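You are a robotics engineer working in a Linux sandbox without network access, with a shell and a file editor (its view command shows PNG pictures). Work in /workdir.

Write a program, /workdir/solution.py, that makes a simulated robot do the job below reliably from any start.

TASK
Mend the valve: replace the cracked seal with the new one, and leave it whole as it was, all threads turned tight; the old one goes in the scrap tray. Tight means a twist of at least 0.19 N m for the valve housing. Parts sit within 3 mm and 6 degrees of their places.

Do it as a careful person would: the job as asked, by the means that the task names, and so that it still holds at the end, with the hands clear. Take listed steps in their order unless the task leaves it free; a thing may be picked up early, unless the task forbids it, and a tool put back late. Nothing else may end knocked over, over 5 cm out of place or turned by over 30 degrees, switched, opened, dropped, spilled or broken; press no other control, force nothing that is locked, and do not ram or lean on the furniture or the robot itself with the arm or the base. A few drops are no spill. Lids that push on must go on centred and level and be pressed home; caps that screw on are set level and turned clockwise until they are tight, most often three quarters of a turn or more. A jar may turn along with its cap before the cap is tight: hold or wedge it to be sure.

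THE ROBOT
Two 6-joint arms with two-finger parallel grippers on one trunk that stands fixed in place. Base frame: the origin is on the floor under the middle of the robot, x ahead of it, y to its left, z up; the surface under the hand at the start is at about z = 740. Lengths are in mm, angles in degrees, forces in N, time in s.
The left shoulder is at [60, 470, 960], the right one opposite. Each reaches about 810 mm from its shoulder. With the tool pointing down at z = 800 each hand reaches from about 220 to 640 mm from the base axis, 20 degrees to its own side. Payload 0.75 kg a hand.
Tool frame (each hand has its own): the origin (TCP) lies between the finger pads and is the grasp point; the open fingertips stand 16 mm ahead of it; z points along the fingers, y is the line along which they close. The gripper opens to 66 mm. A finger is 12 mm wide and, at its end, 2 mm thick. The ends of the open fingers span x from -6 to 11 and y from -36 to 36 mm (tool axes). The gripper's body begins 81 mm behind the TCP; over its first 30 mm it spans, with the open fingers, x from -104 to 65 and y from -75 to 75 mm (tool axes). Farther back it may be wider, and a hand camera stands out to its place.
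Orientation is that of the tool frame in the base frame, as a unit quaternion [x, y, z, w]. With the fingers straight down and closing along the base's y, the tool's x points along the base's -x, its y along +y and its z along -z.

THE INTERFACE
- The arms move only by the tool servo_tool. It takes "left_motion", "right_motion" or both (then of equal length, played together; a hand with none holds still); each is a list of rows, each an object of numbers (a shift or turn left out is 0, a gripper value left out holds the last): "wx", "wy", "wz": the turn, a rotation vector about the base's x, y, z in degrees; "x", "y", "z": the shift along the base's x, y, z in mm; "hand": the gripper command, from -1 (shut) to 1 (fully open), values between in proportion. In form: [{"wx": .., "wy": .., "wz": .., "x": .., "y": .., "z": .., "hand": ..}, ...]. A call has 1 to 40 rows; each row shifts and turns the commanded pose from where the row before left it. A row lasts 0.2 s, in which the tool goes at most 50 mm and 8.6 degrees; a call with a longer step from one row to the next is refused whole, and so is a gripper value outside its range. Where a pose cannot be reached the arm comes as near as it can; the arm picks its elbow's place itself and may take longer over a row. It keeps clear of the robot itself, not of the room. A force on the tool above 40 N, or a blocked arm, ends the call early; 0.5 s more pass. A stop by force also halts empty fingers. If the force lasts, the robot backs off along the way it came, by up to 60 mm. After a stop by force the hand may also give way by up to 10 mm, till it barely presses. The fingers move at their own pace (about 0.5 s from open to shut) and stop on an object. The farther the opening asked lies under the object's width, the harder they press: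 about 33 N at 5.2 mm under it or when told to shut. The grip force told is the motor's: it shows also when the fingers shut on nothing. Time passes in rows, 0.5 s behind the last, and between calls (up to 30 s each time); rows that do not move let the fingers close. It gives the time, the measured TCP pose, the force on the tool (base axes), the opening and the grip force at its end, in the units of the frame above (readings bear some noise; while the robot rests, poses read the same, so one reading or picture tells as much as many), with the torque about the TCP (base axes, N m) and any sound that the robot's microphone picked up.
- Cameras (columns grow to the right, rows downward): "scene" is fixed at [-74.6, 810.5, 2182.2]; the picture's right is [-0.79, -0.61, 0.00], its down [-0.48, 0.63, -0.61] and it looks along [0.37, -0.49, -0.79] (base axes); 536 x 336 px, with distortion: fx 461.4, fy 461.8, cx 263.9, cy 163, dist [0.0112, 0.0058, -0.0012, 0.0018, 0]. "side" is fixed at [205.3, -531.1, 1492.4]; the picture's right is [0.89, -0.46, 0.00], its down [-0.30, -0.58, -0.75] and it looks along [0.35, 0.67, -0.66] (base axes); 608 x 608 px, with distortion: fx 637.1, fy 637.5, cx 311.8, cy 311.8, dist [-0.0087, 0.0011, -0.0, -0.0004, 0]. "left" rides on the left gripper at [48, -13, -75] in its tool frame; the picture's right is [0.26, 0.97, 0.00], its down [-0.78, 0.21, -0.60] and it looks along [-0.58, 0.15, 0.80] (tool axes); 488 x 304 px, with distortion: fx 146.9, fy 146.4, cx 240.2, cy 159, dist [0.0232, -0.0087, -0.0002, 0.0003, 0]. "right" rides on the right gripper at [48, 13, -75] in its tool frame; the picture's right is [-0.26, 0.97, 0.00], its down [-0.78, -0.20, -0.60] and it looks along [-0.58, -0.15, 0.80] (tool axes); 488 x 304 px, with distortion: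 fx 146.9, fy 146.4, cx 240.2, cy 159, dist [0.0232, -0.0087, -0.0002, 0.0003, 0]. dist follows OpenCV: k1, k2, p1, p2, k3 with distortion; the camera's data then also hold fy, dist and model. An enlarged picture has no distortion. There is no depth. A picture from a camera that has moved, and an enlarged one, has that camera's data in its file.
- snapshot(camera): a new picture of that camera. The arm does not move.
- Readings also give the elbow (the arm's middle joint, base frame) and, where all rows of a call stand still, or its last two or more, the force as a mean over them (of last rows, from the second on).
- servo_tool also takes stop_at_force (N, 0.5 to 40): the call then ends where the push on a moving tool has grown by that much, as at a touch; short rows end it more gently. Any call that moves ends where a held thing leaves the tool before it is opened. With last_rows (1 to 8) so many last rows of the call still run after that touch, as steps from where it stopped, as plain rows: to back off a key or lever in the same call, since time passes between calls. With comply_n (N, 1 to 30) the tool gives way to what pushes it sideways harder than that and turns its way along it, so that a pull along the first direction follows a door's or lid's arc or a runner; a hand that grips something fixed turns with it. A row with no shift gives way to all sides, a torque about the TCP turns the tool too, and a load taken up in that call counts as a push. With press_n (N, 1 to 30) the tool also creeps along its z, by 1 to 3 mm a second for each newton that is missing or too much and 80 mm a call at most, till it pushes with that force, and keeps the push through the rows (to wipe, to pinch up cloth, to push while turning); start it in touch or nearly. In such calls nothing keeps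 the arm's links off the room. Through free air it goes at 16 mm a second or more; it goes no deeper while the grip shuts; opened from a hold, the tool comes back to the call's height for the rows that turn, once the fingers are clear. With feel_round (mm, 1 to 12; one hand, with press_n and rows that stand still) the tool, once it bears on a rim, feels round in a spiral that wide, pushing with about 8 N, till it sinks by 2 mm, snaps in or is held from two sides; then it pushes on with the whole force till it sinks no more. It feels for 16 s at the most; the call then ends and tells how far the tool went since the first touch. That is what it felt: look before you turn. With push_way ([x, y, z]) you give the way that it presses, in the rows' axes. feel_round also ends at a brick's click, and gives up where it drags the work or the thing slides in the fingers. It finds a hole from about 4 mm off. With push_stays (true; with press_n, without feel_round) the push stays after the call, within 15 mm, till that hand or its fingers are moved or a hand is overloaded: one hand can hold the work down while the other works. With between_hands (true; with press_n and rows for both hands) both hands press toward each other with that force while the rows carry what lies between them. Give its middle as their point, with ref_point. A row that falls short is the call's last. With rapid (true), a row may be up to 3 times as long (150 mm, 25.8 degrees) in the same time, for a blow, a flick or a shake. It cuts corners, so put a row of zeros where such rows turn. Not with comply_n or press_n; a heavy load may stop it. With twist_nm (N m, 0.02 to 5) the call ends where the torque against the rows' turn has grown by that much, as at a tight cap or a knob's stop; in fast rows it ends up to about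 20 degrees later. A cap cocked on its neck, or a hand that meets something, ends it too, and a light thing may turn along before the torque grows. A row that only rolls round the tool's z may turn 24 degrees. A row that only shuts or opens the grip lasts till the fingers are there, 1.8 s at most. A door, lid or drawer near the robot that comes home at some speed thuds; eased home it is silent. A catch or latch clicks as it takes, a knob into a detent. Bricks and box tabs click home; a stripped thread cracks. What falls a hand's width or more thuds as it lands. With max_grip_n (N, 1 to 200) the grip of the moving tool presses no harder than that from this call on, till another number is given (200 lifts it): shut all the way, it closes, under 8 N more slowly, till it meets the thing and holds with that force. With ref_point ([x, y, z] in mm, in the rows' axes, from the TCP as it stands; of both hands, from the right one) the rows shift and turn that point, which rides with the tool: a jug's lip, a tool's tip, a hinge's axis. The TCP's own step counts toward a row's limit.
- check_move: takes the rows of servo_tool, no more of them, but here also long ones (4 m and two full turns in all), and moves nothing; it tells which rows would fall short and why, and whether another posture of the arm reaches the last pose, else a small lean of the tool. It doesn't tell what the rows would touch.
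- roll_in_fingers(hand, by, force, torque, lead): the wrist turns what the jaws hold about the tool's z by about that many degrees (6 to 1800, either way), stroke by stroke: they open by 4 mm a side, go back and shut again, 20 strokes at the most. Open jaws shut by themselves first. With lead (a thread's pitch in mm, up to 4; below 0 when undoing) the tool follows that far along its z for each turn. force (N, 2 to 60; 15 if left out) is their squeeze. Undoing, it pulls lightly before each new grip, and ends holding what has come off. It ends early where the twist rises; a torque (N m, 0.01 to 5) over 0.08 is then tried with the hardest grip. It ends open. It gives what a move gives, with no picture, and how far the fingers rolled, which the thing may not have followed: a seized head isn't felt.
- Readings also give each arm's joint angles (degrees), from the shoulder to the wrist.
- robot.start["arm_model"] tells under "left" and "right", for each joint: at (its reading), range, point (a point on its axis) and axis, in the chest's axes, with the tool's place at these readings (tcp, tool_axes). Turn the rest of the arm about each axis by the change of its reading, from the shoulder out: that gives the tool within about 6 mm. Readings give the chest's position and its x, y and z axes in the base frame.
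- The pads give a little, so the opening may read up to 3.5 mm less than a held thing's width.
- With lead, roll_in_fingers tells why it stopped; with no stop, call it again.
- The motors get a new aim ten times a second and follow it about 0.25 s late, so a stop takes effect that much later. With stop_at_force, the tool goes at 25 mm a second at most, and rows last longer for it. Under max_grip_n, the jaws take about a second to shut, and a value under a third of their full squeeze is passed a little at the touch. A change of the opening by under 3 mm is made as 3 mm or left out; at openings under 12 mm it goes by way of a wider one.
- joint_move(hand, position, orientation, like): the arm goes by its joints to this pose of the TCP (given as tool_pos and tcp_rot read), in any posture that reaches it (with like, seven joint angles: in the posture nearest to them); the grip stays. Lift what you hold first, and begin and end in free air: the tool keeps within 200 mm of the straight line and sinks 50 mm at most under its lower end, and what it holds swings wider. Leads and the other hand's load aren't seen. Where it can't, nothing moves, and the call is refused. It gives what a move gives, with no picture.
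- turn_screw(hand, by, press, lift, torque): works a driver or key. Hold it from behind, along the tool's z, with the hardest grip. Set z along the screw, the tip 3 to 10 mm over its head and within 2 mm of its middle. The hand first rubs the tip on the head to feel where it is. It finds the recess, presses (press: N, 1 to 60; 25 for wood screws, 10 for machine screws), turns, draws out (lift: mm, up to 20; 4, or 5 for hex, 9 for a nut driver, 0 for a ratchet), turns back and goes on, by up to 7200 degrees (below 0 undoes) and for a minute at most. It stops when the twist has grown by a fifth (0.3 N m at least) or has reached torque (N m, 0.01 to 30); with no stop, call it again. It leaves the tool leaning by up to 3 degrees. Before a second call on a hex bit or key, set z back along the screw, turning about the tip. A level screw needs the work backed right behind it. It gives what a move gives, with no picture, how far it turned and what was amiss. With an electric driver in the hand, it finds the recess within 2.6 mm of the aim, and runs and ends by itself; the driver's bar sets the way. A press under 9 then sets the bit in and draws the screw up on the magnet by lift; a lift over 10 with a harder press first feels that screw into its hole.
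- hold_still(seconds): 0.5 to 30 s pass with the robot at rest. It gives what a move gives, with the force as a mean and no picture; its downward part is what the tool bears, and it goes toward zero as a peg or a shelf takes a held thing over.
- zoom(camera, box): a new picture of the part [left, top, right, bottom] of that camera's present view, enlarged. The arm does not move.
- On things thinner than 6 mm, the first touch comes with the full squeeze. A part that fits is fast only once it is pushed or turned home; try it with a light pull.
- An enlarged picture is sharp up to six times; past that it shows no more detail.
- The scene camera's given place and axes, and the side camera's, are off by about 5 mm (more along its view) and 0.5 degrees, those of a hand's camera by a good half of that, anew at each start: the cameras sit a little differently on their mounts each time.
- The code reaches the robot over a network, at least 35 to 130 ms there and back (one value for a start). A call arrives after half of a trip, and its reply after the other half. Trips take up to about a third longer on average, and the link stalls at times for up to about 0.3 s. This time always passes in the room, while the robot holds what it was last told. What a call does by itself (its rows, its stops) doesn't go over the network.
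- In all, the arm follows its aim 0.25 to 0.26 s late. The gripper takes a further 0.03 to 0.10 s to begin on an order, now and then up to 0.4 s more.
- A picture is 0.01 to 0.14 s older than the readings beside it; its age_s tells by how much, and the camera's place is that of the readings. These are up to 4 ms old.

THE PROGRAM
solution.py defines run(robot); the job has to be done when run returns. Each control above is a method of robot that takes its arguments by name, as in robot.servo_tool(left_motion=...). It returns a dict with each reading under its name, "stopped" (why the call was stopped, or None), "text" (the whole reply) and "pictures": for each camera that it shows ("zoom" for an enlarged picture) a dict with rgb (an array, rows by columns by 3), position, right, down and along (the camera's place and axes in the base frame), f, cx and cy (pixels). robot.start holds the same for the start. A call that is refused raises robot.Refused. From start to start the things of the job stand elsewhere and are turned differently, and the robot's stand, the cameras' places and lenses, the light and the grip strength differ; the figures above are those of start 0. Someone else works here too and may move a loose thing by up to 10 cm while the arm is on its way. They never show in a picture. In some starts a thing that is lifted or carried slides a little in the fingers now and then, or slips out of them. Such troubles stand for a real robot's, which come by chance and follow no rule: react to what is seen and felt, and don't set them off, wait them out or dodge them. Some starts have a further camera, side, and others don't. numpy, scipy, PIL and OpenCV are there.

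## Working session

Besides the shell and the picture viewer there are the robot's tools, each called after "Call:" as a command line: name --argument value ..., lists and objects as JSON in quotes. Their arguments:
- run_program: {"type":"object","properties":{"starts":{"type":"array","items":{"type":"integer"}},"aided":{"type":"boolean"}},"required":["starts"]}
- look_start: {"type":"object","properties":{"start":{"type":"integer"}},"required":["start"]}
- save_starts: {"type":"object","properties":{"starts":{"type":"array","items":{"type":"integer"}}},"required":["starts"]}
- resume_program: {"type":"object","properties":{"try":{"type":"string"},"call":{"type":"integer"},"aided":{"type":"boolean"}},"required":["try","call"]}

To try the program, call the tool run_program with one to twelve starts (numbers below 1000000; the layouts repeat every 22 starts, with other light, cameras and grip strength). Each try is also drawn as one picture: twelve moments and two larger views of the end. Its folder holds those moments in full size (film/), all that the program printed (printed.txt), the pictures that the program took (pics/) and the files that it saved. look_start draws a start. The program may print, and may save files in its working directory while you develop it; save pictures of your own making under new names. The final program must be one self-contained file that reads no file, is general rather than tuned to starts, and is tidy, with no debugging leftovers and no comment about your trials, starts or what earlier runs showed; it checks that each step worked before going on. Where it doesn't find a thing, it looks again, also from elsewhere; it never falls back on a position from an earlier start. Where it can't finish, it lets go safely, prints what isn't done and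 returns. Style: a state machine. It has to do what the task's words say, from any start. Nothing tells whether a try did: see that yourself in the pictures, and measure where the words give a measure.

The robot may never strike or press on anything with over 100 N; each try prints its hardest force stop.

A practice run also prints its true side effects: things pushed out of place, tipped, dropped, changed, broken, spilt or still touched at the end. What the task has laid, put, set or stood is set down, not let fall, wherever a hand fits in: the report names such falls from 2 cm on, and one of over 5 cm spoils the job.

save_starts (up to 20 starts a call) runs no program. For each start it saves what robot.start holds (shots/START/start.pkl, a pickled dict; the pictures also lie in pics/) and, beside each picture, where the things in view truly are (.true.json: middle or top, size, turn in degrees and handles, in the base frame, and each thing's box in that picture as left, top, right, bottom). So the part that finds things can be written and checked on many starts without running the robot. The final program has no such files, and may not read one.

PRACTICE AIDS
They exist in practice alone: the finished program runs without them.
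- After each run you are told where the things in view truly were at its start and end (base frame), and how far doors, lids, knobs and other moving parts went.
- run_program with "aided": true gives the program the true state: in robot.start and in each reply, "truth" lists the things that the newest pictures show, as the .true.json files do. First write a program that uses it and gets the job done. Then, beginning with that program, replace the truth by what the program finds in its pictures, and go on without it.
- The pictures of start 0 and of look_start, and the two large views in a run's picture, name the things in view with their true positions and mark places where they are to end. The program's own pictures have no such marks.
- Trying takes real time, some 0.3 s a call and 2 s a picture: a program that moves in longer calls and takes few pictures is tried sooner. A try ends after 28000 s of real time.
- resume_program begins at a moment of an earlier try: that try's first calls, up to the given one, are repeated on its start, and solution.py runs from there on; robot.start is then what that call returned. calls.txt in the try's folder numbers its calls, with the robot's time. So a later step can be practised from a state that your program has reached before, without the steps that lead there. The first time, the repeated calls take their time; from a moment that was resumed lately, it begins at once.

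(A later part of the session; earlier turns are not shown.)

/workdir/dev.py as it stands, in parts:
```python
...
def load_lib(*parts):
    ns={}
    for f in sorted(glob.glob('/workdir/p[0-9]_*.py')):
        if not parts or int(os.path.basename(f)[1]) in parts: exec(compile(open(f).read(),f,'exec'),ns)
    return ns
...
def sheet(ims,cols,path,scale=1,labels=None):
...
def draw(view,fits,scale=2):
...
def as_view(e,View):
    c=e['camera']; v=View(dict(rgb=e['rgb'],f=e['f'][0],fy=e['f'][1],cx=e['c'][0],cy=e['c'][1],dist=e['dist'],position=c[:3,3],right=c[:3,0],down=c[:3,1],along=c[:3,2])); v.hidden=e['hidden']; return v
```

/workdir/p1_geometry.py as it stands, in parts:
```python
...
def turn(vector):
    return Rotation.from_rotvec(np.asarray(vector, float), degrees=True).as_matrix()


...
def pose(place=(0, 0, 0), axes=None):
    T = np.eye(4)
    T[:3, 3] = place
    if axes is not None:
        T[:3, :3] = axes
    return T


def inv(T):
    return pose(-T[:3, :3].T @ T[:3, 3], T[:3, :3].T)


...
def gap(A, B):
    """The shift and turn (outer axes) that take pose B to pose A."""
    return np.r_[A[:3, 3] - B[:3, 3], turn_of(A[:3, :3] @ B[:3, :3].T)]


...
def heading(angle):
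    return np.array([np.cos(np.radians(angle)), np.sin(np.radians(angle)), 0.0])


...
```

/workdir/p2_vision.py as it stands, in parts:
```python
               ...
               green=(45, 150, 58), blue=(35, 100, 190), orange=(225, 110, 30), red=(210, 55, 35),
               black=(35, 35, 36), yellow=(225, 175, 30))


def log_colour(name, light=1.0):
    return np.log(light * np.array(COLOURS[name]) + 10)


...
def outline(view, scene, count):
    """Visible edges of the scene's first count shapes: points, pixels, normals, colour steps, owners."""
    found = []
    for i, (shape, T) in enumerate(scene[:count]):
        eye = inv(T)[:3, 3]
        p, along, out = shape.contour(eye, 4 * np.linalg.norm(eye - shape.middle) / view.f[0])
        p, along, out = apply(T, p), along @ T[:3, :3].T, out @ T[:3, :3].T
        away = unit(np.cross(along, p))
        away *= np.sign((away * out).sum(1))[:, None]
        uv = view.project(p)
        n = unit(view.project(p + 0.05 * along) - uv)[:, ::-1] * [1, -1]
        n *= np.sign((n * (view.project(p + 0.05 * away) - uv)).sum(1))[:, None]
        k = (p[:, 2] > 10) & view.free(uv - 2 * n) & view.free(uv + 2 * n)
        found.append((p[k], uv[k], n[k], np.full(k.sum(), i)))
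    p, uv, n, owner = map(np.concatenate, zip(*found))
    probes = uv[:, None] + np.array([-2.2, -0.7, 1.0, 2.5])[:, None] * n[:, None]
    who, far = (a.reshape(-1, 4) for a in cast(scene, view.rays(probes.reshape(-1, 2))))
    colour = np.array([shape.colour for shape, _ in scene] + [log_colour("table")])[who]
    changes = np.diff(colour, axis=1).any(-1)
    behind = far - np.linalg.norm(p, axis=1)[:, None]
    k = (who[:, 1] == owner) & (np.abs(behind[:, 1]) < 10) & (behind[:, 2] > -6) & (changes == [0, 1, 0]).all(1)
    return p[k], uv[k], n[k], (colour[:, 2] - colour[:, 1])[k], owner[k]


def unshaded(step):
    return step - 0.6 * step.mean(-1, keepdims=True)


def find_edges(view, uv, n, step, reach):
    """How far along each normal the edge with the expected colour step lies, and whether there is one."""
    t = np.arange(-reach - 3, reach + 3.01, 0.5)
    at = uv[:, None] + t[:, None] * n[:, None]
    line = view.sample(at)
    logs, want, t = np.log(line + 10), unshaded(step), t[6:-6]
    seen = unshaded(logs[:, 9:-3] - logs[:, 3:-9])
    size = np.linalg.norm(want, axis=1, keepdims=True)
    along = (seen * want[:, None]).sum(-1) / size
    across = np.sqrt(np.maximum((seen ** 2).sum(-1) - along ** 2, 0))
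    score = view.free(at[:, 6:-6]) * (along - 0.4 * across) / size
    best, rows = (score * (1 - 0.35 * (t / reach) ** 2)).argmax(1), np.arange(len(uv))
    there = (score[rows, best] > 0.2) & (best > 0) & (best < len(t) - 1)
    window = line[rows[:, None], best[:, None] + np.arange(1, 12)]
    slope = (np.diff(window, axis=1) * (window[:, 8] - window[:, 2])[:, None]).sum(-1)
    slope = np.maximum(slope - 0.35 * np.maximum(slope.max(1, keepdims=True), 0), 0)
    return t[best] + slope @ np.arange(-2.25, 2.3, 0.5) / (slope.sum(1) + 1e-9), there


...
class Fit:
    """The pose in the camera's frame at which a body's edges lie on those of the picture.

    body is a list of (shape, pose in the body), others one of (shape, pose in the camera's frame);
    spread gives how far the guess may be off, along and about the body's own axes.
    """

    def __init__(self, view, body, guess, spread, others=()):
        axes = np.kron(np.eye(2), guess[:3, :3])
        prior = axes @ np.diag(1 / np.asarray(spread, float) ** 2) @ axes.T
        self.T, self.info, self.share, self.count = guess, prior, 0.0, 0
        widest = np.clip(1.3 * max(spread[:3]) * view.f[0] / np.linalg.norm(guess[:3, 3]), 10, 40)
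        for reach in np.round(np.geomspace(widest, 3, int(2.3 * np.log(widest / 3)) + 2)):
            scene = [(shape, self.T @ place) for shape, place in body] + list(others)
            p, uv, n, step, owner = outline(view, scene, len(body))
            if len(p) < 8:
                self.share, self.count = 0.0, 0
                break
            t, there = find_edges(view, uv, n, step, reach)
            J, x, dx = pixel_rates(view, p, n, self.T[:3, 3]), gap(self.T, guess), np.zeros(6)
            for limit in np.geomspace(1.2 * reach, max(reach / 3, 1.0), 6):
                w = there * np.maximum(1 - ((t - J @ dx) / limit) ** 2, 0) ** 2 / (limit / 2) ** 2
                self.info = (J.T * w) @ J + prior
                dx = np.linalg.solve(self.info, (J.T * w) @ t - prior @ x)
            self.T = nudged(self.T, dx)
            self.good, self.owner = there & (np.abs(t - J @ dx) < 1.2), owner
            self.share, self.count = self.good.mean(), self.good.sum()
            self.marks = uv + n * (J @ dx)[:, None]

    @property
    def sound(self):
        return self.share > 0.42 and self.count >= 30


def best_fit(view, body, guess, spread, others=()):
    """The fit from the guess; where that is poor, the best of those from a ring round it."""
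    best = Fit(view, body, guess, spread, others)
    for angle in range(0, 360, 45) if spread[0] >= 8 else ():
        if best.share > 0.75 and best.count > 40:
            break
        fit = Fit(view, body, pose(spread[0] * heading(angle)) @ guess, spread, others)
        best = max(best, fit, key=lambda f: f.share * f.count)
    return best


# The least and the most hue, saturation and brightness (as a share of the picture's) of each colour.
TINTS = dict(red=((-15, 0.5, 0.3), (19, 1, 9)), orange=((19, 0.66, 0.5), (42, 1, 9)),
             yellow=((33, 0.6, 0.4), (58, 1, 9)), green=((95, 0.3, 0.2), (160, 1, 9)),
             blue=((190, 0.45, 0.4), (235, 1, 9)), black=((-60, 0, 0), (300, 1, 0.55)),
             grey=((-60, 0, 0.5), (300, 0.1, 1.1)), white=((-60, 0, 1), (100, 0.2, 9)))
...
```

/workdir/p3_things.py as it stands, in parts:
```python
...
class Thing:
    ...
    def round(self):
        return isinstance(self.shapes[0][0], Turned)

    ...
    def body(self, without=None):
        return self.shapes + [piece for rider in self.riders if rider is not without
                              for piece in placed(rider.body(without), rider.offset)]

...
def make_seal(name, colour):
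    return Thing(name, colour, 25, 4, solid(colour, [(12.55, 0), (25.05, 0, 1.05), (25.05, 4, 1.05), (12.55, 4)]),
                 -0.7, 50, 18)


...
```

```bash
cd /workdir && cat xlib.py exp.py dev.py cmp.py hs.py mk.sh
```

```text
import pickle, io, sys, copyreg, os
np.set_printoptions(precision=2,suppress=True,linewidth=200)
LOG=[]; HIST=[]; DEV=dict(n=0,quiet=False)
def keep(view,tag,fit=None,**k):
    LOG.append(dict(tag=tag,rgb=view.rgb,f=view.f,c=view.c,dist=view.dist,hidden=view.hidden,camera=view.camera,marks=getattr(fit,'marks',None),good=getattr(fit,'good',None),**k))
def flush(): open('hist.txt','w').write('\n'.join(HIST)); pickle.dump(LOG,open('log.pkl','wb'))
class Counted:
    def __init__(s,robot): s.r=robot; s.start=robot.start; s.Refused=robot.Refused
    def __getattr__(s,k):
        if k.startswith('__') or k=='r': raise AttributeError(k)
        f=getattr(s.r,k)
        def g(*a,**kw):
            DEV['n']+=1; r=f(*a,**kw)
            if 'truth' in r and r.get('pictures'): DEV['truth']={t['name']:t for t in r['truth'] if 'centre' in t}
            if 't' in r: HIST.append('%d t%.1f %s '%(DEV['n'],r['t'],k[:5])+' | '.join('%s F%s w%.1f'%(np.array(r[h+'_tool_pos'])-[0,0,740],np.array(r[h+'_wrist_force']).round(),r[h+'_gripper_width']) for h in ('left','right')))
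            snd=[l for l in r['text'].split('\n') if l.startswith('heard')]
            if snd or r.get('stopped') or 'out of reach' in r['text']: print('   ! call',DEV['n'],k,snd or '',(r.get('stopped') or '')[:90],'REACH' if 'out of reach' in r['text'] else '')
            return r
        return g
NAMES={'piston':'valve piston','new seal':'new seal','cracked seal':'cracked seal','collar':'backing collar','float':'valve float','housing':'valve housing','lid':'housing lid','funnel':'overflow funnel','stand':'seal stand','scrap tray':'scrap tray','valve':'valve housing'}
def miss(thing,T):
    t=DEV.get('truth',{}).get(NAMES[thing.name])
    if not t: return ''
    return 'err %s tilt %.1f/%d'%((apply(T,[0,0,64 if thing.name=='valve' else thing.height/2])-t['centre']).round(1),tilt(T),t['tilt'])
_fit=Hand.fit
def logged_fit(self,thing,*a,**k):
    view,fit=_fit(self,thing,*a,**k); keep(view,'%s %s %.2f'%(self.side[0],thing.name,fit.share),fit,T=fit.T,guess=thing.place,n=DEV['n'])
    if not DEV['quiet']: print('   #%d %s %s %.2f n%d'%(len(LOG)-1,self.side[0],thing.name,fit.share,fit.count),gap(view.camera@fit.T,thing.place).round(1)[:5],miss(thing,view.camera@fit.T))
    return view,fit
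Hand.fit=logged_fit
_shove=Hand.shove
def logged_shove(self,*a,**k):
    n=DEV['n']; p=a[0].spot; r=_shove(self,*a,**k)
    if not DEV['quiet']: print('   shove',DEV['n']-n,'calls, short %.1f'%r,'F',F(self),'work moved',(a[0].spot-p).round(1))
    return r
Hand.shove=logged_shove
def tr(a,*names):
    T={t['name']:t for t in a.robot.snapshot(camera=a.side).get('truth',[]) if 'centre' in t}
    return ' '.join('%s%s/%d/y%d'%(n,np.array(t['centre']).astype(int),t['tilt'],t['yaw']) for n in names for k,t in T.items() if k.endswith(n))
def F(a): return np.array(a.reply[a.side+'_wrist_force'])
def status(a,tag=''):
    H=a.place; print(tag,'t',a.reply['t'],H[:3,3].round(1),'q',a.q.round(),'F',F(a),'M',a.reply[a.side+'_moment'],'w',a.width)
def snap(a,tag,pts=None): keep(a.look(pts),tag)
class P(pickle.Pickler):
    def persistent_id(s,o):
        if isinstance(o,Counted): return 'robot'
        if isinstance(o,type) and globals().get(o.__name__) is o and o.__module__==Hand.__module__: return o.__name__
def save(name,obj):
    f=io.BytesIO(); P(f).dump((obj,DEV['n'])); open(name+'.pkl','wb').write(f.getvalue())
def restore(robot,path):
    u=pickle.Unpickler(open(path,'rb')); c=Counted(robot); u.persistent_load=lambda k: c if k=='robot' else globals()[k]
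    obj,DEV['n']=u.load(); return obj
def run(robot):
    out=sys.stdout; sys.stdout=f=open('full.txt','w'); end='END ok'
    try: test(robot)
    except Exception as e:
        import traceback; traceback.print_exc(file=f); end='END %r'%e+('' if isinstance(e,Trouble) else str([(t.name,t.lineno) for t in traceback.extract_tb(e.__traceback__)][2:]))
    finally:
        flush(); f.close(); sys.stdout=out; L=open('full.txt').read().split('\n')
        print('\n'.join([l[:160] for l in L if l.startswith(('>>','TROUBLE'))]+[l for l in L if l.startswith('==')][-1:]+[end]))
def setup(robot): return Job(Counted(robot))
_learn=Arm.learn
def logged_learn(self,*a):
    r=_learn(self,*a)
    if self.surprise>20 or not r: print('   surprise %.0f'%self.surprise,r)
    return r
Arm.learn=logged_learn
def resume(robot,tr,call):
    import glob
    j,name=restore(robot,glob.glob('/workdir/runs/%s*/cp%d.pkl'%(tr,call))[0]); return j,getattr(j,name)
def drive(j,state=None,until=None):
    state=state or j.next_state()
    while state is not None:
        print('==',state.__name__,'call',DEV['n'],'t',j.left.reply['t']); save('cp%d'%DEV['n'],(j,state.__name__))
        if state.__name__==until: break
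        try: state(); state=j.next_state()
        except (Trouble,j.left.robot.Refused) as e:
            import traceback
            print('TROUBLE',state.__name__,'call',DEV['n'],e,[t.name for t in traceback.extract_tb(e.__traceback__)][2:5]); DEV['tr']=DEV.get('tr',0)+1
            if DEV['tr']>DEV.get('most',3): raise
            state=j.recover
_gauge=Hand.gauge
def logged_gauge(self,ring,carrier,heights):
    r=_gauge(self,ring,carrier,heights); print('   gauge',ring.name,r,'%.1f'%ring.level,miss(ring,ring.place)); return r
Hand.gauge=logged_gauge
_close=Hand.close_on
def logged_close(self,thing,*a,**k):
    z=self.place[:3,3]-thing.spot; f=F(self)
    try: return _close(self,thing,*a,**k)
    finally:
        if not DEV['quiet']: print('   close',thing.name,'at',z.round(1),'->',(self.place[:3,3]-thing.spot).round(1),'w',self.width,'F',f,F(self))
Hand.close_on=logged_close
def trace(a,*names):
    send=a.send
    def g(*x,**k):
        r=send(*x,**k); print('     ',(a.place[:3,3]-[0,0,TABLE]).round(1),F(a),a.width,tr(a,*names) if names else ''); return r
    a.send=g
def untrace(a): del a.send
def resync(j,robot):
    for a in (j.left,j.right): a.take_reading(robot.start); a.lose_aim()
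def test(robot):
    drive(setup(robot))
import numpy as np, cv2, json, pickle, glob, sys, os, time
np.set_printoptions(precision=2,suppress=True,linewidth=200)
def load_lib(*parts):
    ns={}
    for f in sorted(glob.glob('/workdir/p[0-9]_*.py')):
        if not parts or int(os.path.basename(f)[1]) in parts: exec(compile(open(f).read(),f,'exec'),ns)
    return ns
def load_pic(path):
    d=json.load(open(path[:-4]+'.json'))
    d['rgb']=cv2.imread(path)[:,:,::-1].copy()
    return d
def sheet(ims,cols,path,scale=1,labels=None):
    h=max(i.shape[0] for i in ims);w=max(i.shape[1] for i in ims)
    out=np.zeros(((len(ims)+cols-1)//cols*h,cols*w,3),np.uint8)
    for k,i in enumerate(ims):
        i=np.ascontiguousarray(i)
        if labels: i=i.copy(); cv2.putText(i,str(labels[k]),(4,16),0,0.55,(255,255,0),1,cv2.LINE_AA)
        out[k//cols*h:k//cols*h+i.shape[0],k%cols*w:k%cols*w+i.shape[1]]=i
    if scale!=1: out=cv2.resize(out,None,fx=scale,fy=scale,interpolation=cv2.INTER_AREA if scale<1 else cv2.INTER_CUBIC)
    cv2.imwrite(path,out[:,:,::-1])
def draw(view,fits,scale=2):
    im=cv2.resize(view.rgb,None,fx=scale,fy=scale,interpolation=cv2.INTER_CUBIC)
    if view.hidden.any():
        cs,_=cv2.findContours(cv2.resize(view.hidden,None,fx=scale,fy=scale,interpolation=cv2.INTER_NEAREST),cv2.RETR_LIST,cv2.CHAIN_APPROX_NONE); cv2.drawContours(im,cs,-1,(0,200,200),1)
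    for f in fits if isinstance(fits,list) else [fits]:
        if f is None or not hasattr(f,'marks'): continue
        for u,g in zip(f.marks,f.good):
            cv2.circle(im,tuple(int(v) for v in ((u+.5)*scale-.5)*16),14,(255,0,255) if g else (255,255,0),-1,cv2.LINE_AA,4)
    return im
def logged(run):
    return pickle.load(open(sorted(glob.glob('/workdir/runs/'+run+'*'))[-1]+'/log.pkl','rb'))
def as_view(e,View):
    c=e['camera']; v=View(dict(rgb=e['rgb'],f=e['f'][0],fy=e['f'][1],cx=e['c'][0],cy=e['c'][1],dist=e['dist'],position=c[:3,3],right=c[:3,0],down=c[:3,1],along=c[:3,2])); v.hidden=e['hidden']; return v
# cmp.py run:idx,idx ... -> pics/a.png
from dev import *
ims=[];lab=[]
for a in sys.argv[1:]:
    r,ix=a.split(':'); d=sorted(glob.glob('runs/'+r))[-1]; L=pickle.load(open(d+'/log.pkl','rb'))
    for i in eval('['+ix+']'):
        e=L[i]; im=e['rgb'].copy()
        if e.get('marks') is not None:
            for u,g in zip(e['marks'],e['good']): cv2.circle(im,tuple(int(v) for v in np.clip(u,-999,999)*16),14,(255,0,255) if g else (255,255,0),-1,cv2.LINE_AA,4)
        ims.append(im);lab.append('%s #%d %s c%s'%(d.split('start')[-1],i%len(L),e['tag'],e.get('n')))
sheet(ims,3,'pics/a.png',1,lab)
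import sys,glob,re
d=sorted(glob.glob('runs/'+sys.argv[1]))[-1]; a,b=int(sys.argv[2]),int(sys.argv[3]); st=int(sys.argv[4]) if len(sys.argv)>4 else 1
for l in open(d+'/hist.txt').read().split('\n'):
    n=int(l.split()[0])
    if a<=n<=b and (n-a)%st==0: print(re.sub(r'\.([ \]])',r'\1',re.sub(r' +',' ',l.replace('servo ','').replace('[ ','['))))
cat p[0-9]_*.py xlib.py ${1:-exp.py} > solution.py
```

```bash
cd /workdir && python3 cmp.py '072_start0:25,35,36' '072_start7:23' '072_start8:56' '072_start6:13' && for s in 0 1 3; do echo "--- $s"; cat runs/072_start$s/full.txt | cut -c1-170 | head -150; done | head -230
```

```text
--- 0
== find_valve call 0 t 0.0
   #0 l valve 0.90 n331 [556.2 261.6 734.9   0.1   2.6] err [-10.9   1.5  -5.2] tilt 2.6/0
   #1 l valve 0.90 n360 [-1.   0.  -0.4 -0.3  0.3] err [ 5.3 -0.8 -0.4] tilt 0.4/0
   #2 l valve 0.89 n294 [-0.3 -1.6  0.9 -0.1  0.2] err [ 5.3 -0.6  0.9] tilt 0.2/0
   #3 l valve 0.90 n311 [-0.5  2.   0.2  0.   0.3] err [5.2 3.  0.2] tilt 0.3/0
   #4 l valve 0.86 n218 [-0.4  0.9 -0.5  0.  -0.1] err [ 4.9  1.9 -0.5] tilt 0.1/0
== find_rest call 15 t 28.0
   #5 l stand 0.69 n156 [492.4  22.4 740.9   4.1   2.2] err [3.9 0.5 1.3] tilt 4.6/0
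   surprise 114 False
   #6 l stand 0.82 n167 [492.6  21.5 740.2  -0.2  -0.3] err [3.5 0.5 0.7] tilt 0.4/0
   #7 r valve 0.88 n240 [-8.4  4.7  5.4  1.7  1.8] err [-1.   3.7  5.3] tilt 2.5/0
   #8 r scrap tray 0.97 n143 [ 579.7 -238.6  736.1   -0.5   -0.3] err [ 9.7 -8.5 -3.4] tilt 0.6/0
== pull_funnel call 29 t 55.4
   #9 l valve 0.86 n236 [ 0.2 -0.2  0.2 -0.  -0.1] err [5.5 0.8 0.2] tilt 0.1/0
   close funnel at [ 1.4 -0.4 23. ] -> [ 1.3 -0.6 23.1] w 33.8 F [-2.8  1.  -2.1] [-0.7 -0.7  0.7]
   ! call 42 servo_tool ['heard: pop']  
   #10 l funnel 0.66 n157 [-0.3 -1.4  2.3 -2.2 -0.8] err [4.2 1.5 0.9] tilt 2.3/2
== park call 44 t 78.2
   #11 l funnel 0.73 n169 [-0.5 -0.1 -0.3 -0.  -0. ] err [ 7.8  2.8 -0.5] tilt 0.6/0
   #12 l funnel 0.82 n175 [ 2.9  0.8 -2.5 -1.1 -2.2] err [ 9.5  2.9 -2.5] tilt 2.5/0
== lift_stack call 53 t 101.5
   #13 l valve 0.91 n218 [ 0.7  0.   0.2  0.3 -0.3] err [5.8 0.6 0.2] tilt 0.4/0
   close piston at [ 2.1 -0.9 91.1] -> [ 2.4 -0.9 91.3] w 22.6 F [-7.   1.5 -0.8] [-2.4  1.1 -0.1]
   ! call 68 servo_tool ['heard: pop']  
   shove 8 calls, short -10.4 F [ 2.4 -1.7 -0.5] work moved [0. 0. 0.]
== hand_over call 70 t 132.3
   #14 l piston 0.40 n125 [-5.5  5.9  0.5  3.9  3.4] err [3.9 1.1 0.5] tilt 5.0/6
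   #15 l piston 0.63 n174 [-6.   7.6  2.   4.   2.9] err [2.9 2.6 2.1] tilt 4.8/6
   #16 r piston 0.84 n120 [-4.   2.4 -2.6  1.3  1.1] err [ 0.6  3.9 -0.4] tilt 6.3/5
   #17 r piston 0.85 n164 [ 0.2 -0.6 -0.7  0.1  0.1] err [3.9 1.9 1.8] tilt 4.7/5
   close piston at [3.5 4.2 6.6] -> [3.7 3.8 6.6] w 31.0 F [ 0.9  0.7 -1. ] [ 0.1 -2.1 -0.4]
== strip call 84 t 163.5
   #18 l piston 0.70 n243 [-1.8  1.2 -2.2  1.   1.5] err [3.  2.8 0.4] tilt 1.9/0
   close lid at [0.1 1.  8.8] -> [-0.1  0.6  8.7] w 57.4 F [-5.9  6.9 -5.5] [-3.9  4.4 -0.2]
   ! call 94 servo_tool  stopped in row 11 (left hand): the force on the tool changed by as much as was asked; the  
   shove 7 calls, short -5.2 F [-12.5  14.   -7.9] work moved [ 0.7 -0.5 -0.1]
   #19 l lid 0.74 n238 [ 0.6  0.3 -0.2 -1.1 -1.3] err [3.5 2.7 0.2] tilt 0.6/1
== park call 103 t 195.1
   #20 l lid 0.71 n226 [-0.2 -0.1  0.1  0.  -0.1] err [ 7.2  4.  -0.6] tilt 0.2/0
   #21 l lid 0.55 n153 [ 1.3 -0.1 -1.4  0.2 -1.7] err [ 9.2  4.2 -1.4] tilt 1.7/0
== strip call 112 t 221.2
   #22 l piston 0.71 n205 [ 1.6 -1.9  0.5 -1.4 -1.3] err [3.9 1.4 0.3] tilt 0.9/0
   close float at [-0.1 -0.1  7. ] -> [-0.2 -0.1  7.8] w 46.8 F [-7.   6.8 -5.2] [-5.9  7.4 -0.9]
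   ! call 121 servo_tool  stopped in row 23 (left hand): the force on the tool changed by as much as was asked; the  
   #23 l float 0.77 n244 [ 0.2 -0.4  0.6  0.4 -0.3] err [3.9 2.1 1.2] tilt 0.4/0
== park call 122 t 250.6
   #24 l float 0.85 n271 [-1.1 -0.1 -0.4 -0.  -0. ] err [7.6 4.9 0.5] tilt 0.3/1
   #25 l float 0.50 n135 [ 4.1  1.5 -4.6  1.3 -5.1] err [11.   6.3 -4.7] tilt 5.3/0
   surprise 208 False
TROUBLE park call 132 the float is not where it was ['set_down', 'confirm']
== recover call 132 t 279.4
== find_lost call 135 t 283.7
   #26 l float 0.56 n84 [ 1.1  0.   1.1 -0.8  0.4] err [9.1 5.3 1.1] tilt 0.9/0
== strip call 139 t 295.5
   #27 l piston 0.85 n258 [ 1.4  0.7  0.1  0.4 -1.4] err [4.6 2.5 1.1] tilt 1.0/1
   close collar at [0.5 0.2 6. ] -> [0.6 0.4 5.9] w 32.9 F [ 2.1 -4.  -0.9] [ 3.7 -4.7 -0.1]
   ! call 148 servo_tool  stopped in row 28 (left hand): the force on the tool changed by as much as was asked; the  
   #28 l collar 0.80 n249 [ 0.2  0.7 -0.1 -0.1  0.6] err [4.7 3.2 0.6] tilt 1.0/2
== park call 149 t 333.2
   #29 l collar 0.88 n283 [-0.3 -0.1 -0.3  0.3 -0.1] err [7.9 2.3 0.9] tilt 0.3/0
   #30 l collar 0.76 n198 [ 0.4 -0.2 -0.4  0.2  0.7] err [ 8.4  2.3 -0.4] tilt 0.7/0
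== strip call 159 t 362.0
   #31 l piston 0.88 n204 [-0.5 -0.6 -0.2 -0.7 -0.4] err [4.3 1.9 0.6] tilt 1.6/2
   close cracked seal at [-0.6  0.  -0.3] -> [-0.6  0.  -0.3] w 48.7 F [ 2.1 -1.2 -0.8] [ 2.3 -0.6  0.9]
   shove 27 calls, short -1.5 F [  9.  -11.5   6. ] work moved [-0.   1.2  7.3]
   #32 l cracked seal 0.99 n280 [-0.  -0.1 -2.  -0.1 -0.2] err [4.4 2.1 0.8] tilt 2.1/2
== pass_old_seal call 194 t 413.0
   #33 l cracked seal 0.94 n285 [ 0.1 -0.2  0.   0.  -0.2] err [2.5 2.7 0.6] tilt 0.3/0
   #34 l cracked seal 0.67 n160 [-0.5 -0.1  0.1  0.2  0.3] err [2.1 1.9 0.1] tilt 0.4/0
== start_seal call 204 t 443.3
   #35 l stand 0.75 n206 [-0.9  1.4 -0.1  2.8  2.4] err [2.7 1.5 0.4] tilt 3.7/0
   surprise 123 False
TROUBLE start_seal call 206 the stand is not where it was ['approach', 'confirm']
== recover call 206 t 446.8
== find_lost call 209 t 452.3
   #36 l stand 0.69 n155 [-0.3  0.4  0.6  4.2  1.6] err [3.  0.1 1.1] tilt 4.5/0
   surprise 109 False
   #37 l stand 0.83 n171 [ 0.1 -1.1 -0.4 -0.2 -0. ] err [ 3.1 -0.4  0.1] tilt 0.2/0
== start_seal call 215 t 458.8
   #38 l stand 0.75 n205 [-0.9  2.  -0.1  2.9  2.4] err [2.9 1.2 0.3] tilt 3.8/0
   surprise 129 False
TROUBLE start_seal call 217 the stand is not where it was ['approach', 'confirm']
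== recover call 217 t 463.4
== find_lost call 220 t 468.4
   #39 l stand 0.70 n158 [-0.5  1.1  0.8  4.   1.7] err [3.1 0.1 1.2] tilt 4.3/0
   surprise 83 False
   #40 l stand 0.82 n164 [-0.  -0.2 -0.4 -0.3 -0. ] err [ 3.2 -0.3  0.1] tilt 0.3/0
== start_seal call 226 t 474.8
   #41 l stand 0.74 n204 [-1.2  2.  -0.2  2.9  2.1] err [2.7 1.4 0.3] tilt 3.5/0
   surprise 107 False
TROUBLE start_seal call 228 the stand is not where it was ['approach', 'confirm']
Traceback (most recent call last):
  File "solution.py", line 1575, in run
    try: test(robot)
         ~~~~^^^^^^^
  File "solution.py", line 1622, in test
    drive(setup(robot))
    ~~~~~^^^^^^^^^^^^^^
  File "solution.py", line 1596, in drive
    try: state(); state=j.next_state()
         ~~~~~^^
  File "solution.py", line 1372, in start_seal
    hand.approach(self.stand, 43, 10, lean)
    ~~~~~~~~~~~~~^^^^^^^^^^^^^^^^^^^^^^^^^^
  File "solution.py", line 1091, in approach
    self.confirm(thing, shift)
    ~~~~~~~~~~~~^^^^^^^^^^^^^^
  File "solution.py", line 1086, in confirm
    raise Trouble(f"the {thing.name} is not where it was")
<run_path>.Trouble: the stand is not where it was
--- 1
== find_valve call 0 t 0.0
   #0 l valve 0.95 n321 [533.1 320.6 741.2   0.5  -3.5] err [10.8  7.8  1.1] tilt 3.2/0
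   #1 l valve 0.95 n384 [-1.4 -1.   0.1 -0.2  0.2] err [-2.9 -4.2  0.1] tilt 0.3/0
   #2 l valve 0.89 n285 [-1.5 -0.7  0.4  0.3  0.4] err [-2.1 -3.8  0.4] tilt 0.5/0
   #3 l valve 0.93 n326 [ 1.2  2.2  0.6 -0.2  0.1] err [ 0.3 -0.3  0.6] tilt 0.2/0
   #4 l valve 0.97 n339 [-0.9 -0.1 -0.4 -0.1 -0.2] err [-2.1 -2.8 -0.4] tilt 0.2/0
== find_rest call 15 t 29.4
   #5 l stand 0.87 n193 [530.2  34.3 739.8   0.1   0. ] err [-1.8 -3.7  0.3] tilt 0.1/0
   #6 r valve 0.90 n265 [-2.  12.6  9.3  2.1  2.1] err [-0.7  7.4  9.3] tilt 3.0/0
   #7 r scrap tray 0.92 n97 [ 525.6 -190.7  734.    -1.     0.2] err [  5.4 -10.6  -5.5] tilt 0.6/0
== pull_funnel call 26 t 55.5
   #8 l valve 0.96 n342 [-0.1 -0.  -0.1 -0.1 -0.1] err [-1.3 -2.8 -0.1] tilt 0.1/0
   close funnel at [ 1.1  0.4 22.3] -> [ 0.9  0.2 22.1] w 33.4 F [ 3.3 -1.   0.4] [ 7.2 -3.4  1.9]
   ! call 49 servo_tool ['heard: pop']  
   #9 l funnel 0.85 n187 [-0.1 -0.2  1.  -0.9 -0.3] err [-1.6 -2.5  1.3] tilt 0.9/1
== park call 51 t 91.0
   #10 l funnel 0.95 n208 [-0.2  0.1 -0.3  0.  -0. ] err [-0.1 -2.3  0.5] tilt 0.2/1
   #11 l funnel 1.00 n220 [ 1.4  0.8 -0.6  0.1 -0.2] err [ 0.2 -1.5 -0.6] tilt 0.2/0
== lift_stack call 60 t 113.8
   #12 l valve 0.96 n311 [-0.3 -0.3 -0.2 -0.2 -0. ] err [-1.4 -2.9 -0.2] tilt 0.2/0
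   close piston at [-0.8  0.7 88.4] -> [-0.5  0.4 88.6] w 22.6 F [ 2.5 -0.2  0.4] [-4.   1.1 -0.1]
   ! call 80 servo_tool ['heard: pop']  
   shove 8 calls, short -2.9 F [-2.8 -0.2 -2.2] work moved [0. 0. 0.]
== hand_over call 82 t 151.7
   #13 l piston 0.50 n130 [-1.9  2.1  1.   1.5  1.1] err [-2.6 -2.1  0.4] tilt 2.2/2
   #14 r piston 0.88 n126 [-5.2  1.7 -0.5  0.5  0.6] err [-7.6 -1.3  0.2] tilt 2.8/2
   #15 r piston 0.83 n162 [ 0.1 -0.4 -0.5 -0.   0. ] err [-2.8 -3.   0.2] tilt 2.0/2
   close piston at [0.7 4.9 9.8] -> [3.9 3.4 8.7] w 30.4 F [-1.8 -4.9  2.2] [ 0.9 -1.4  1.4]
== strip call 96 t 185.2
   #16 l piston 0.87 n297 [ 2.4 -2.9 -1.1 -1.1 -1.3] err [-1.1 -3.7 -0.7] tilt 0.6/1
   close lid at [ 0.8 -0.3  7.7] -> [ 0.6 -0.2  7.9] w 57.3 F [ 10.3 -11.6   4.7] [ 1.2 -1.9 -0.3]
   ! call 105 servo_tool  stopped in row 14 (left hand): the force on the tool changed by as much as was asked; the  
TROUBLE strip call 105 the lid sticks on the tube []
== recover call 105 t 205.8
   shove 7 calls, short -0.7 F [-11.5  14.6  -8.4] work moved [ 0.4 -0.2 -0.2]
== park call 112 t 212.8
   #17 l lid 0.77 n250 [-0.7  0.3  0.9  0.2  0.1] err [-0.3 -1.  -0.1] tilt 0.4/0
   #18 l lid 0.67 n188 [ 1.   0.4 -1.1  1.6 -1.1] err [ 1.  -0.6 -1.1] tilt 2.0/0
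== strip call 121 t 240.4
   #19 l piston 0.81 n231 [-1.   1.   0.2  0.5  0.2] err [-1.8 -3.1 -0.5] tilt 1.0/1
   close float at [ 0.7 -0.1  7. ] -> [ 0.6 -0.1  6.9] w 46.7 F [ 4.  -4.8  0.5] [ 4.2 -3.3  0.2]
   ! call 130 servo_tool  stopped in row 20 (left hand): the force on the tool changed by as much as was asked; the  
TROUBLE strip call 130 the float sticks on the tube []
== recover call 130 t 271.6
   shove 8 calls, short -1.5 F [-8.3 10.3 -4.1] work moved [ 0.3 -0.1 -0. ]
== park call 138 t 279.5
   #20 l float 0.96 n306 [ 0.1  0.5 -0.4  0.1  0.3] err [-0.6 -1.6 -0.2] tilt 0.1/1
   #21 l float 0.69 n195 [ 0.8 -0.5  0.  -0.3 -0. ] err [-0.3 -1.4  0. ] tilt 0.3/0
== strip call 148 t 307.4
   #22 l piston 0.87 n270 [-1.6  1.4  0.4  0.8  0.9] err [-3.3 -2.8  0. ] tilt 1.6/1
   close collar at [ 0.1 -0.1  5.8] -> [-0.1  0.2  5.9] w 32.6 F [ 2.4 -3.2 -1.4] [ 6.  -7.2  1.9]
   ! call 158 servo_tool  stopped in row 21 (left hand): the force on the tool changed by as much as was asked; the  
   shove 5 calls, short -2.2 F [-10.2  13.2  -6.3] work moved [ 1.  -0.6 -0.1]
   #23 l collar 0.91 n293 [-0.1  0.  -0.5 -0.5 -0.3] err [-2.6 -3.1 -0.7] tilt 1.7/1
== park call 165 t 346.1
   #24 l collar 0.90 n293 [-0.4  0.4  0.   0.1 -0.3] err [ 0.1 -1.6 -0.3] tilt 0.6/1
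   #25 l collar 0.84 n223 [ 0.9  0.6 -1.1 -0.2 -0.2] err [ 1.5 -1.4 -1.1] tilt 0.3/0
== strip call 175 t 376.3
   #26 l piston 0.87 n205 [-0.7  0.3 -0.3 -0.   0.3] err [-2.9 -2.6  0.1] tilt 1.8/1
   close cracked seal at [-0.8 -0.  -1.3] -> [-0.6  0.5 -1.2] w 48.6 F [ 0.8 -1.6 -2. ] [ 0.4 -0.6 -0.5]
   shove 17 calls, short 76.0 F [ 5.4 -6.9  3.8] work moved [-0.1  0.6  0.4]
TROUBLE strip call 202 the cracked seal sticks on the tube []
== recover call 202 t 425.4
   ! call 213 servo_tool  stopped in row 2 (left hand): the held thing left the tool; the commanded pose is now the  
TROUBLE recover call 213 the cracked seal has slipped out of the left hand ['logged_shove', 'shove', 'send']
Traceback (most recent call last):
  File "solution.py", line 1575, in run
    try: test(robot)
         ~~~~^^^^^^^
  File "solution.py", line 1622, in test
    drive(setup(robot))
    ~~~~~^^^^^^^^^^^^^^
  File "solution.py", line 1596, in drive
    try: state(); state=j.next_state()
         ~~~~~^^
  File "solution.py", line 1484, in recover
    left.shove(work, raised(left.place, work.top + 10 - part.bottom), 22, 3)
    ~~~~~~~~~~^^^^^^^^^^^^^^^^^^^^^^^^^^^^^^^^^^^^^^^^^^^^^^^^^^^^^^^^^^^^^^
  File "solution.py", line 1553, in logged_shove
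    n=DEV['n']; p=a[0].spot; r=_shove(self,*a,**k)
                               ~~~~~~^^^^^^^^^^^^^
  File "solution.py", line 825, in shove
    if self.send([self.command(q, np.clip((q - self.q) / 0.05, -1, 1)) + force * give] * 2):
       ~~~~~~~~~^^^^^^^^^^^^^^^^^^^^^^^^^^^^^^^^^^^^^^^^^^^^^^^^^^^^^^^^^^^^^^^^^^^^^^^^^^^
  File "solution.py", line 744, in send
    self.call("servo_tool", **{self.side + "_motion": rows}, **options)
    ~~~~~~~~~^^^^^^^^^^^^^^^^^^^^^^^^^^^^^^^^^^^^^^^^^^^^^^^^^^^^^^^^^^
  File "solution.py", line 881, in call
    raise Trouble(f"the {thing.name} has slipped out of the {hand.side} hand")
<run_path>.Trouble: the cracked seal has slipped out of the left hand
--- 3cat: runs/072_start3/full.txt: No such file or directory
```

View /workdir/pics/a.png

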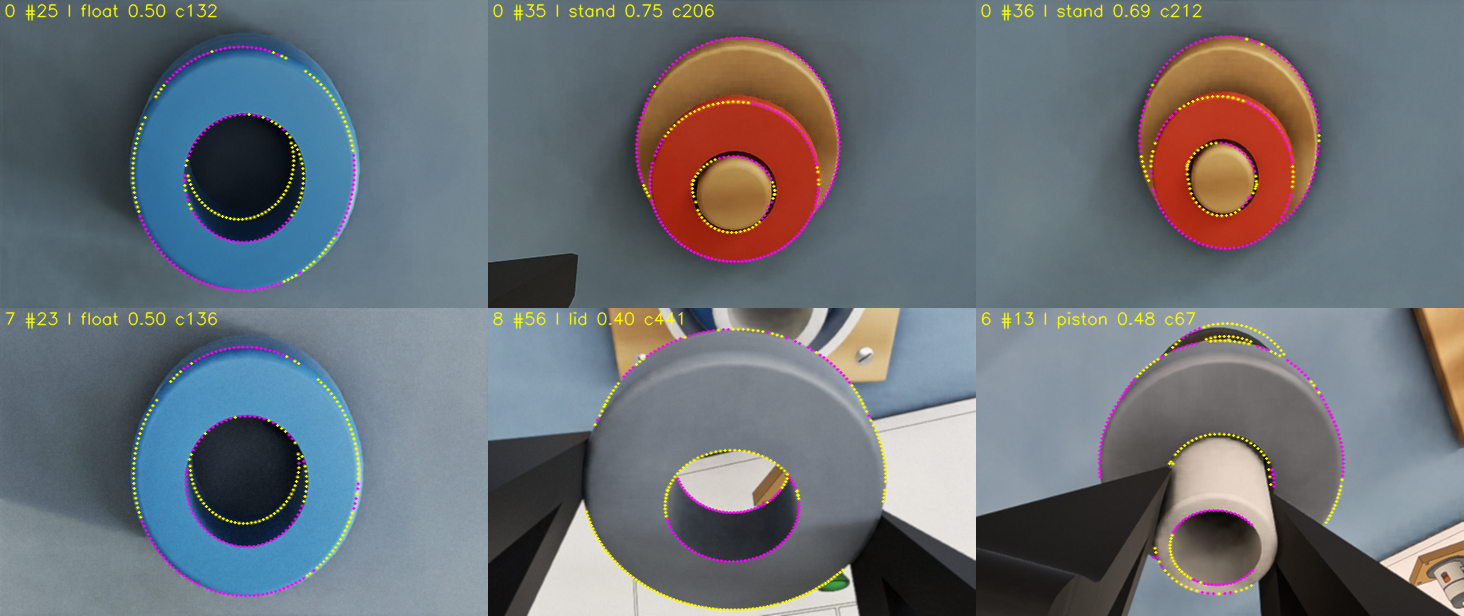

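```bash
cd /workdir && mkdir -p old/v072 && cp p*.py xlib.py old/v072/ && grep -h -c . runs/072_start*/full.txt | tr '\n' ' '; for d in runs/072_start*; do echo "$d: $(grep '^TROUBLE' $d/full.txt | cut -c9-90 | tr '\n' ';')"; done
python3 - <<'E'
import re
s=open('p2_vision.py').read()
s=s.replace('''    """Visible edges of the scene's first count shapes: points, pixels, normals, colour steps, owners."""''','''    """Visible edges of the scene's first count shapes: points, pixels, normals and the colour steps they may show."""''')
s=s.replace('''    colour = np.array([shape.colour for shape, _ in scene] + [log_colour("table")])[who]
    changes = np.diff(colour, axis=1).any(-1)
''','''    colour = np.array([[shape.colour for shape, _ in scene] + [log_colour(ground)] for ground in GROUNDS])[:, who]
    changes = np.diff(colour[0], axis=1).any(-1)
''')
s=s.replace('''    return p[k], uv[k], n[k], (colour[:, 2] - colour[:, 1])[k], owner[k]
''','''    return p[k], uv[k], n[k], colour[:, k, 2] - colour[:, k, 1]
''')
s=s.replace('''def log_colour(name''','''GROUNDS = ("table", "white")  # what may show behind the things


def log_colour(name''').replace('yellow=(225, 175, 30))\n\n\nGROUNDS','yellow=(225, 175, 30))\nGROUNDS')
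s=s.replace('''def find_edges(view, uv, n, step, reach):
    """How far along each normal the edge with the expected colour step lies, and whether there is one."""''','''def find_edges(view, uv, n, steps, reach):
    """How far along each normal an edge with an expected colour step lies, and whether there is one."""''')
s=s.replace('''unshaded(step), t[6:-6]''','''unshaded(steps)[:, :, None], t[6:-6]''')
s=s.replace('''    size = np.linalg.norm(want, axis=1, keepdims=True)
    along = (seen * want[:, None]).sum(-1) / size
''','''    size = np.maximum(np.linalg.norm(want, axis=-1), 0.01)
    along = (seen * want).sum(-1) / size
''')
s=s.replace('''(along - 0.4 * across) / size
''','''((along - 0.4 * across) / size).max(0)
''')
s=s.replace('''    spread gives how far the guess may be off, along and about the body's own axes.
''','''    spread gives how far the guess may be off, along and about the body's own axes; start is a pose to refine.
''')
s=s.replace('''guess, spread, others=()):
        axes =''','''guess, spread, others=(), start=None):
        axes =''')
s=s.replace('''        for reach in np.round(np.geomspace(widest''','''        if start is not None:
            self.T, widest = start, 8
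        for reach in np.round(np.geomspace(widest''')
s=s.replace("p, uv, n, step, owner = outline","p, uv, n, steps = outline").replace("find_edges(view, uv, n, step, reach)\n            J","find_edges(view, uv, n, steps, reach)\n            J")
s=s.replace("self.good, self.owner = there & (np.abs(t - J @ dx) < 1.2), owner","self.good = there & (np.abs(t - J @ dx) < 1.2)")
a=s.index('def best_fit'); b=s.index('# The least and the most hue')
s=s[:a]+'''def best_fit(view, body, guess, spread, others=()):
    """The fit from the guess; where that is poor, the best of those from slid and tipped guesses."""
    best = Fit(view, body, guess, spread, others)
    flat = [*spread[:2], 0.01, 0.01, 0.01, spread[5]]
    ring = [pose(spread[0] * heading(angle)) @ guess for angle in range(0, 360, 45) if spread[0] >= 8]
    tipped = [guess @ pose(axes=turn(spread[3] * heading(angle))) for angle in range(0, 360, 90) if spread[3] >= 4]
    for other in [guess] + ring + tipped:
        if best.share > 0.8 and best.count > 40:
            break
        fit = Fit(view, body, guess, spread, others, Fit(view, body, other, flat, others).T)
        best = max(best, fit, key=lambda fit: fit.merit)
    return best


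'''+s[b:]
s=s.replace('''    @property
    def sound(self):''','''    @property
    def merit(self):
        return self.share * self.count

    @property
    def sound(self):''')
open('p2_vision.py','w').write(s)
E
cat > an21.py <<'E'
from dev import *
N=load_lib(1,2,3); globals().update({k:v for k,v in N.items() if not k.startswith('__')})
mk={'float':make_float,'lid':make_lid,'collar':make_collar,'funnel':make_funnel,'cracked seal':lambda:make_seal('cracked seal','black'),'new seal':lambda:make_seal('new seal','red')}
res={}
for d in sorted(glob.glob('runs/072_start*')):
    L=pickle.load(open(d+'/log.pkl','rb'))
    for i,e in enumerate(L):
        name=' '.join(e['tag'].split()[1:-1]); old=float(e['tag'].split()[-1])
        if name not in mk or np.abs(e['guess'][:3,3]).max()<100: continue
        v=as_view(e,View); th=mk[name](); g=inv(v.camera)@e['guess']
        if np.linalg.norm(gap(g,e['T'])[:3])>15: continue
        tab=e['guess'][2,3]<741
        f=best_fit(v,th.body(),g,[5,5,5,1.5,1.5,.01] if tab else [3,3,3,4,4,.01])
        dd=gap(v.camera@f.T,v.camera@e['T'])[:5]
        res.setdefault((name,tab),[]).append((old,f.share))
        if np.abs(dd).max()>1.0 or f.share<0.55: print(d[9:],i,name,tab,old,'%.2f'%f.share,'vs old',dd.round(1),'vs guess',gap(v.camera@f.T,e['guess'])[:5].round(1))
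for k,r in res.items(): r=np.array(r); print(k,len(r),r.mean(0),r.min(0))
E
time python3 an21.py
```

```text
110 90 134 134 54 141 124 62 61 98 141 61 runs/072_start0: park call 132 the float is not where it was ['set_down', 'confirm'];start_seal call 206 the stand is not where it was ['approach', 'confirm'];start_seal call 217 the stand is not where it was ['approach', 'confirm'];start_seal call 228 the stand is not where it was ['approach', 'confirm'];
runs/072_start1: strip call 105 the lid sticks on the tube [];strip call 130 the float sticks on the tube [];strip call 202 the cracked seal sticks on the tube [];recover call 213 the cracked seal has slipped out of the left hand ['logged_shove';
runs/072_start10: strip call 95 the lid sticks on the tube [];strip call 120 the float sticks on the tube [];strip call 148 the collar sticks on the tube [];
runs/072_start11: fit_lid call 421 the lid is not where it was ['fetch', 'pick', 'approach'];
runs/072_start16: lift_stack call 56 the fingers missed the piston ['grasp', 'logged_close', 'close_;lift_stack call 64 the valve is not where it was ['approach', 'confirm'];lift_stack call 72 the valve is not where it was ['approach', 'confirm'];lift_stack call 80 the valve is not where it was ['approach', 'confirm'];
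runs/072_start2: strip call 161 the collar sticks on the tube [];thread_collar call 294 the collar has slipped out of the left hand ['bring_over', ;
runs/072_start4: 
runs/072_start5: lift_stack call 64 the fingers missed the piston ['grasp', 'logged_close', 'close_;lift_stack call 75 the fingers missed the piston ['grasp', 'logged_close', 'close_;lift_stack call 89 the fingers missed the piston ['grasp', 'logged_close', 'close_;lift_stack call 100 the fingers missed the piston ['grasp', 'logged_close', 'close;
runs/072_start6: hand_over call 76 the fingers missed the piston ['logged_close', 'close_on'];hand_over call 89 the piston's foot does not show [];hand_over call 102 the piston's foot does not show [];hand_over call 115 the piston's foot does not show [];
runs/072_start7: park call 136 the float is not where it was ['set_down', 'confirm'];strip call 153 the collar sticks on the tube [];strip call 193 the cracked seal sticks on the tube [];pass_old_seal call 227 the cracked seal has slipped out of the left hand ['step_as;
runs/072_start8: strip call 158 the cracked seal has slipped out of the left hand ['logged_shove', ;fit_lid call 442 the lid is not in the hand as it should be ['bring_over', 'measur;fit_lid call 448 the lid is not in the hand as it should be ['bring_over', 'measur;fit_lid call 454 the lid is not in the hand as it should be ['bring_over', 'measur;
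runs/072_start9: pull_funnel call 35 the fingers missed the funnel ['grasp', 'logged_close', 'close;lift_stack call 76 the fingers missed the piston ['grasp', 'logged_close', 'close_;lift_stack call 89 the fingers missed the piston ['grasp', 'logged_close', 'close_;lift_stack call 106 the fingers missed the piston ['grasp', 'logged_close', 'close;
start0 21 lid True 0.55 0.56 vs old [ 0.3 -0.3 -2.2  0.4  2.7] vs guess [ 1.6 -0.3 -3.5  0.6  1. ]
start0 25 float True 0.5 0.50 vs old [-0.  0. -0.  0.  0.] vs guess [ 4.1  1.5 -4.6  1.3 -5.1]
start0 26 float True 0.56 0.54 vs old [-0.2  0.1  0.5  0.3  0.3] vs guess [ 0.9  0.1  1.6 -0.6  0.6]
start11 52 lid True 0.0 0.00 vs old [ 0.  0.  0. -0. -0.] vs guess [ 0.  0.  0. -0.  0.]
start16 10 funnel False 0.8 0.66 vs old [-0.2  4.9  0.8  7.1 -0.2] vs guess [  9.3  -1.2   4.9  -2.4 -18. ]
start4 23 float True 0.53 0.53 vs old [-0.5 -0.9  0.4 -2.6  1.3] vs guess [ 0.1 -0.4  0.6 -0.5 -0.4]
start4 52 lid True 0.57 0.53 vs old [ 0.3  0.1 -0.5 -0.1 -0.4] vs guess [ 0.   1.3 -0.9 -0.2 -1.7]
start4 53 lid True 0.49 0.53 vs old [ 0.1  0.1 -0.2 -0.  -0.1] vs guess [-0.3  0.1 -0.1 -0.2 -0.7]
start7 19 lid True 0.49 0.55 vs old [ 1.1 -0.9 -2.3 -4.5 -2.1] vs guess [ 2.2 -0.5 -2.8 -3.  -4.1]
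start7 23 float True 0.5 0.50 vs old [ 0.  0.  0. -0. -0.] vs guess [ 3.5  0.4 -4.9  0.7 -4.4]
start8 55 lid True 0.53 0.55 vs old [ 0.  0. -0.  0. -0.] vs guess [-0.2  0.1  0.1 -0.2 -0.1]
('funnel', np.False_) 28 [0.81 0.79] [0.62 0.62]
('funnel', np.True_) 20 [0.93 0.93] [0.78 0.78]
('lid', np.False_) 24 [0.64 0.81] [0.39 0.69]
('lid', np.True_) 19 [0.58 0.59] [0. 0.]
('float', np.False_) 19 [0.87 0.87] [0.76 0.76]
('float', np.True_) 20 [0.62 0.62] [0.5 0.5]
('collar', np.False_) 18 [0.86 0.85] [0.78 0.77]
('collar', np.True_) 20 [0.85 0.85] [0.7 0.7]
('cracked seal', np.False_) 12 [0.96 0.94] [0.85 0.82]
('cracked seal', np.True_) 14 [0.88 0.88] [0.67 0.67]
('new seal', np.False_) 15 [0.86 0.79] [0.76 0.62]
real	0m40.725s
user	0m40.390s
sys	0m0.348s
```

```bash
cd /workdir && cat > an22.py <<'E'
from dev import *
N=load_lib(1,2,3); globals().update({k:v for k,v in N.items() if not k.startswith('__')})
mk={'float':make_float,'lid':make_lid,'collar':make_collar,'funnel':make_funnel,'cracked seal':lambda:make_seal('cracked seal','black'),'new seal':lambda:make_seal('new seal','red')}
ims=[];lab=[]
for r,i in eval(sys.argv[1]):
    e=pickle.load(open('runs/072_start%d/log.pkl'%r,'rb'))[i]; name=' '.join(e['tag'].split()[1:-1])
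    v=as_view(e,View); th=mk[name](); g=inv(v.camera)@e['guess']
    f=Fit(v,th.body(),g,[5,5,.01,.01,.01,.01]); 
    ims.append(draw(v,f,1)); lab.append('%d #%d %.2f %s'%(r,i,f.share,gap(v.camera@f.T,e['guess'])[:2].round(1)))
    print(e['rgb'][::30,244].tolist())
sheet(ims,3,'pics/a.png',1,lab)
E
python3 an22.py '[(0,25),(7,23),(4,23),(0,21),(7,19),(4,53)]'
```

```text
[[97, 113, 122], [55, 66, 73], [71, 129, 169], [65, 127, 168], [18, 24, 31], [25, 32, 39], [17, 23, 31], [10, 19, 34], [1, 26, 53], [51, 115, 161], [97, 116, 125]]
[[126, 137, 149], [60, 83, 108], [87, 152, 191], [78, 145, 188], [29, 33, 42], [38, 44, 53], [26, 30, 42], [10, 21, 38], [80, 148, 191], [67, 140, 185], [132, 144, 153]]
[[131, 148, 160], [69, 106, 142], [94, 165, 206], [88, 165, 209], [38, 46, 54], [46, 56, 62], [35, 44, 53], [14, 31, 52], [79, 158, 208], [68, 148, 201], [109, 131, 142]]
[[94, 110, 119], [68, 77, 80], [116, 116, 113], [116, 117, 112], [19, 24, 27], [36, 41, 45], [34, 40, 44], [25, 29, 32], [110, 111, 107], [102, 103, 99], [78, 91, 99]]
[[145, 160, 162], [93, 97, 94], [172, 165, 158], [170, 162, 154], [45, 54, 56], [53, 60, 66], [42, 50, 56], [24, 29, 34], [163, 156, 145], [165, 153, 146], [145, 158, 165]]
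[[96, 110, 115], [136, 137, 128], [138, 141, 135], [128, 130, 124], [34, 37, 39], [33, 38, 43], [19, 24, 27], [18, 22, 22], [107, 108, 102], [110, 112, 105], [111, 132, 146]]
```

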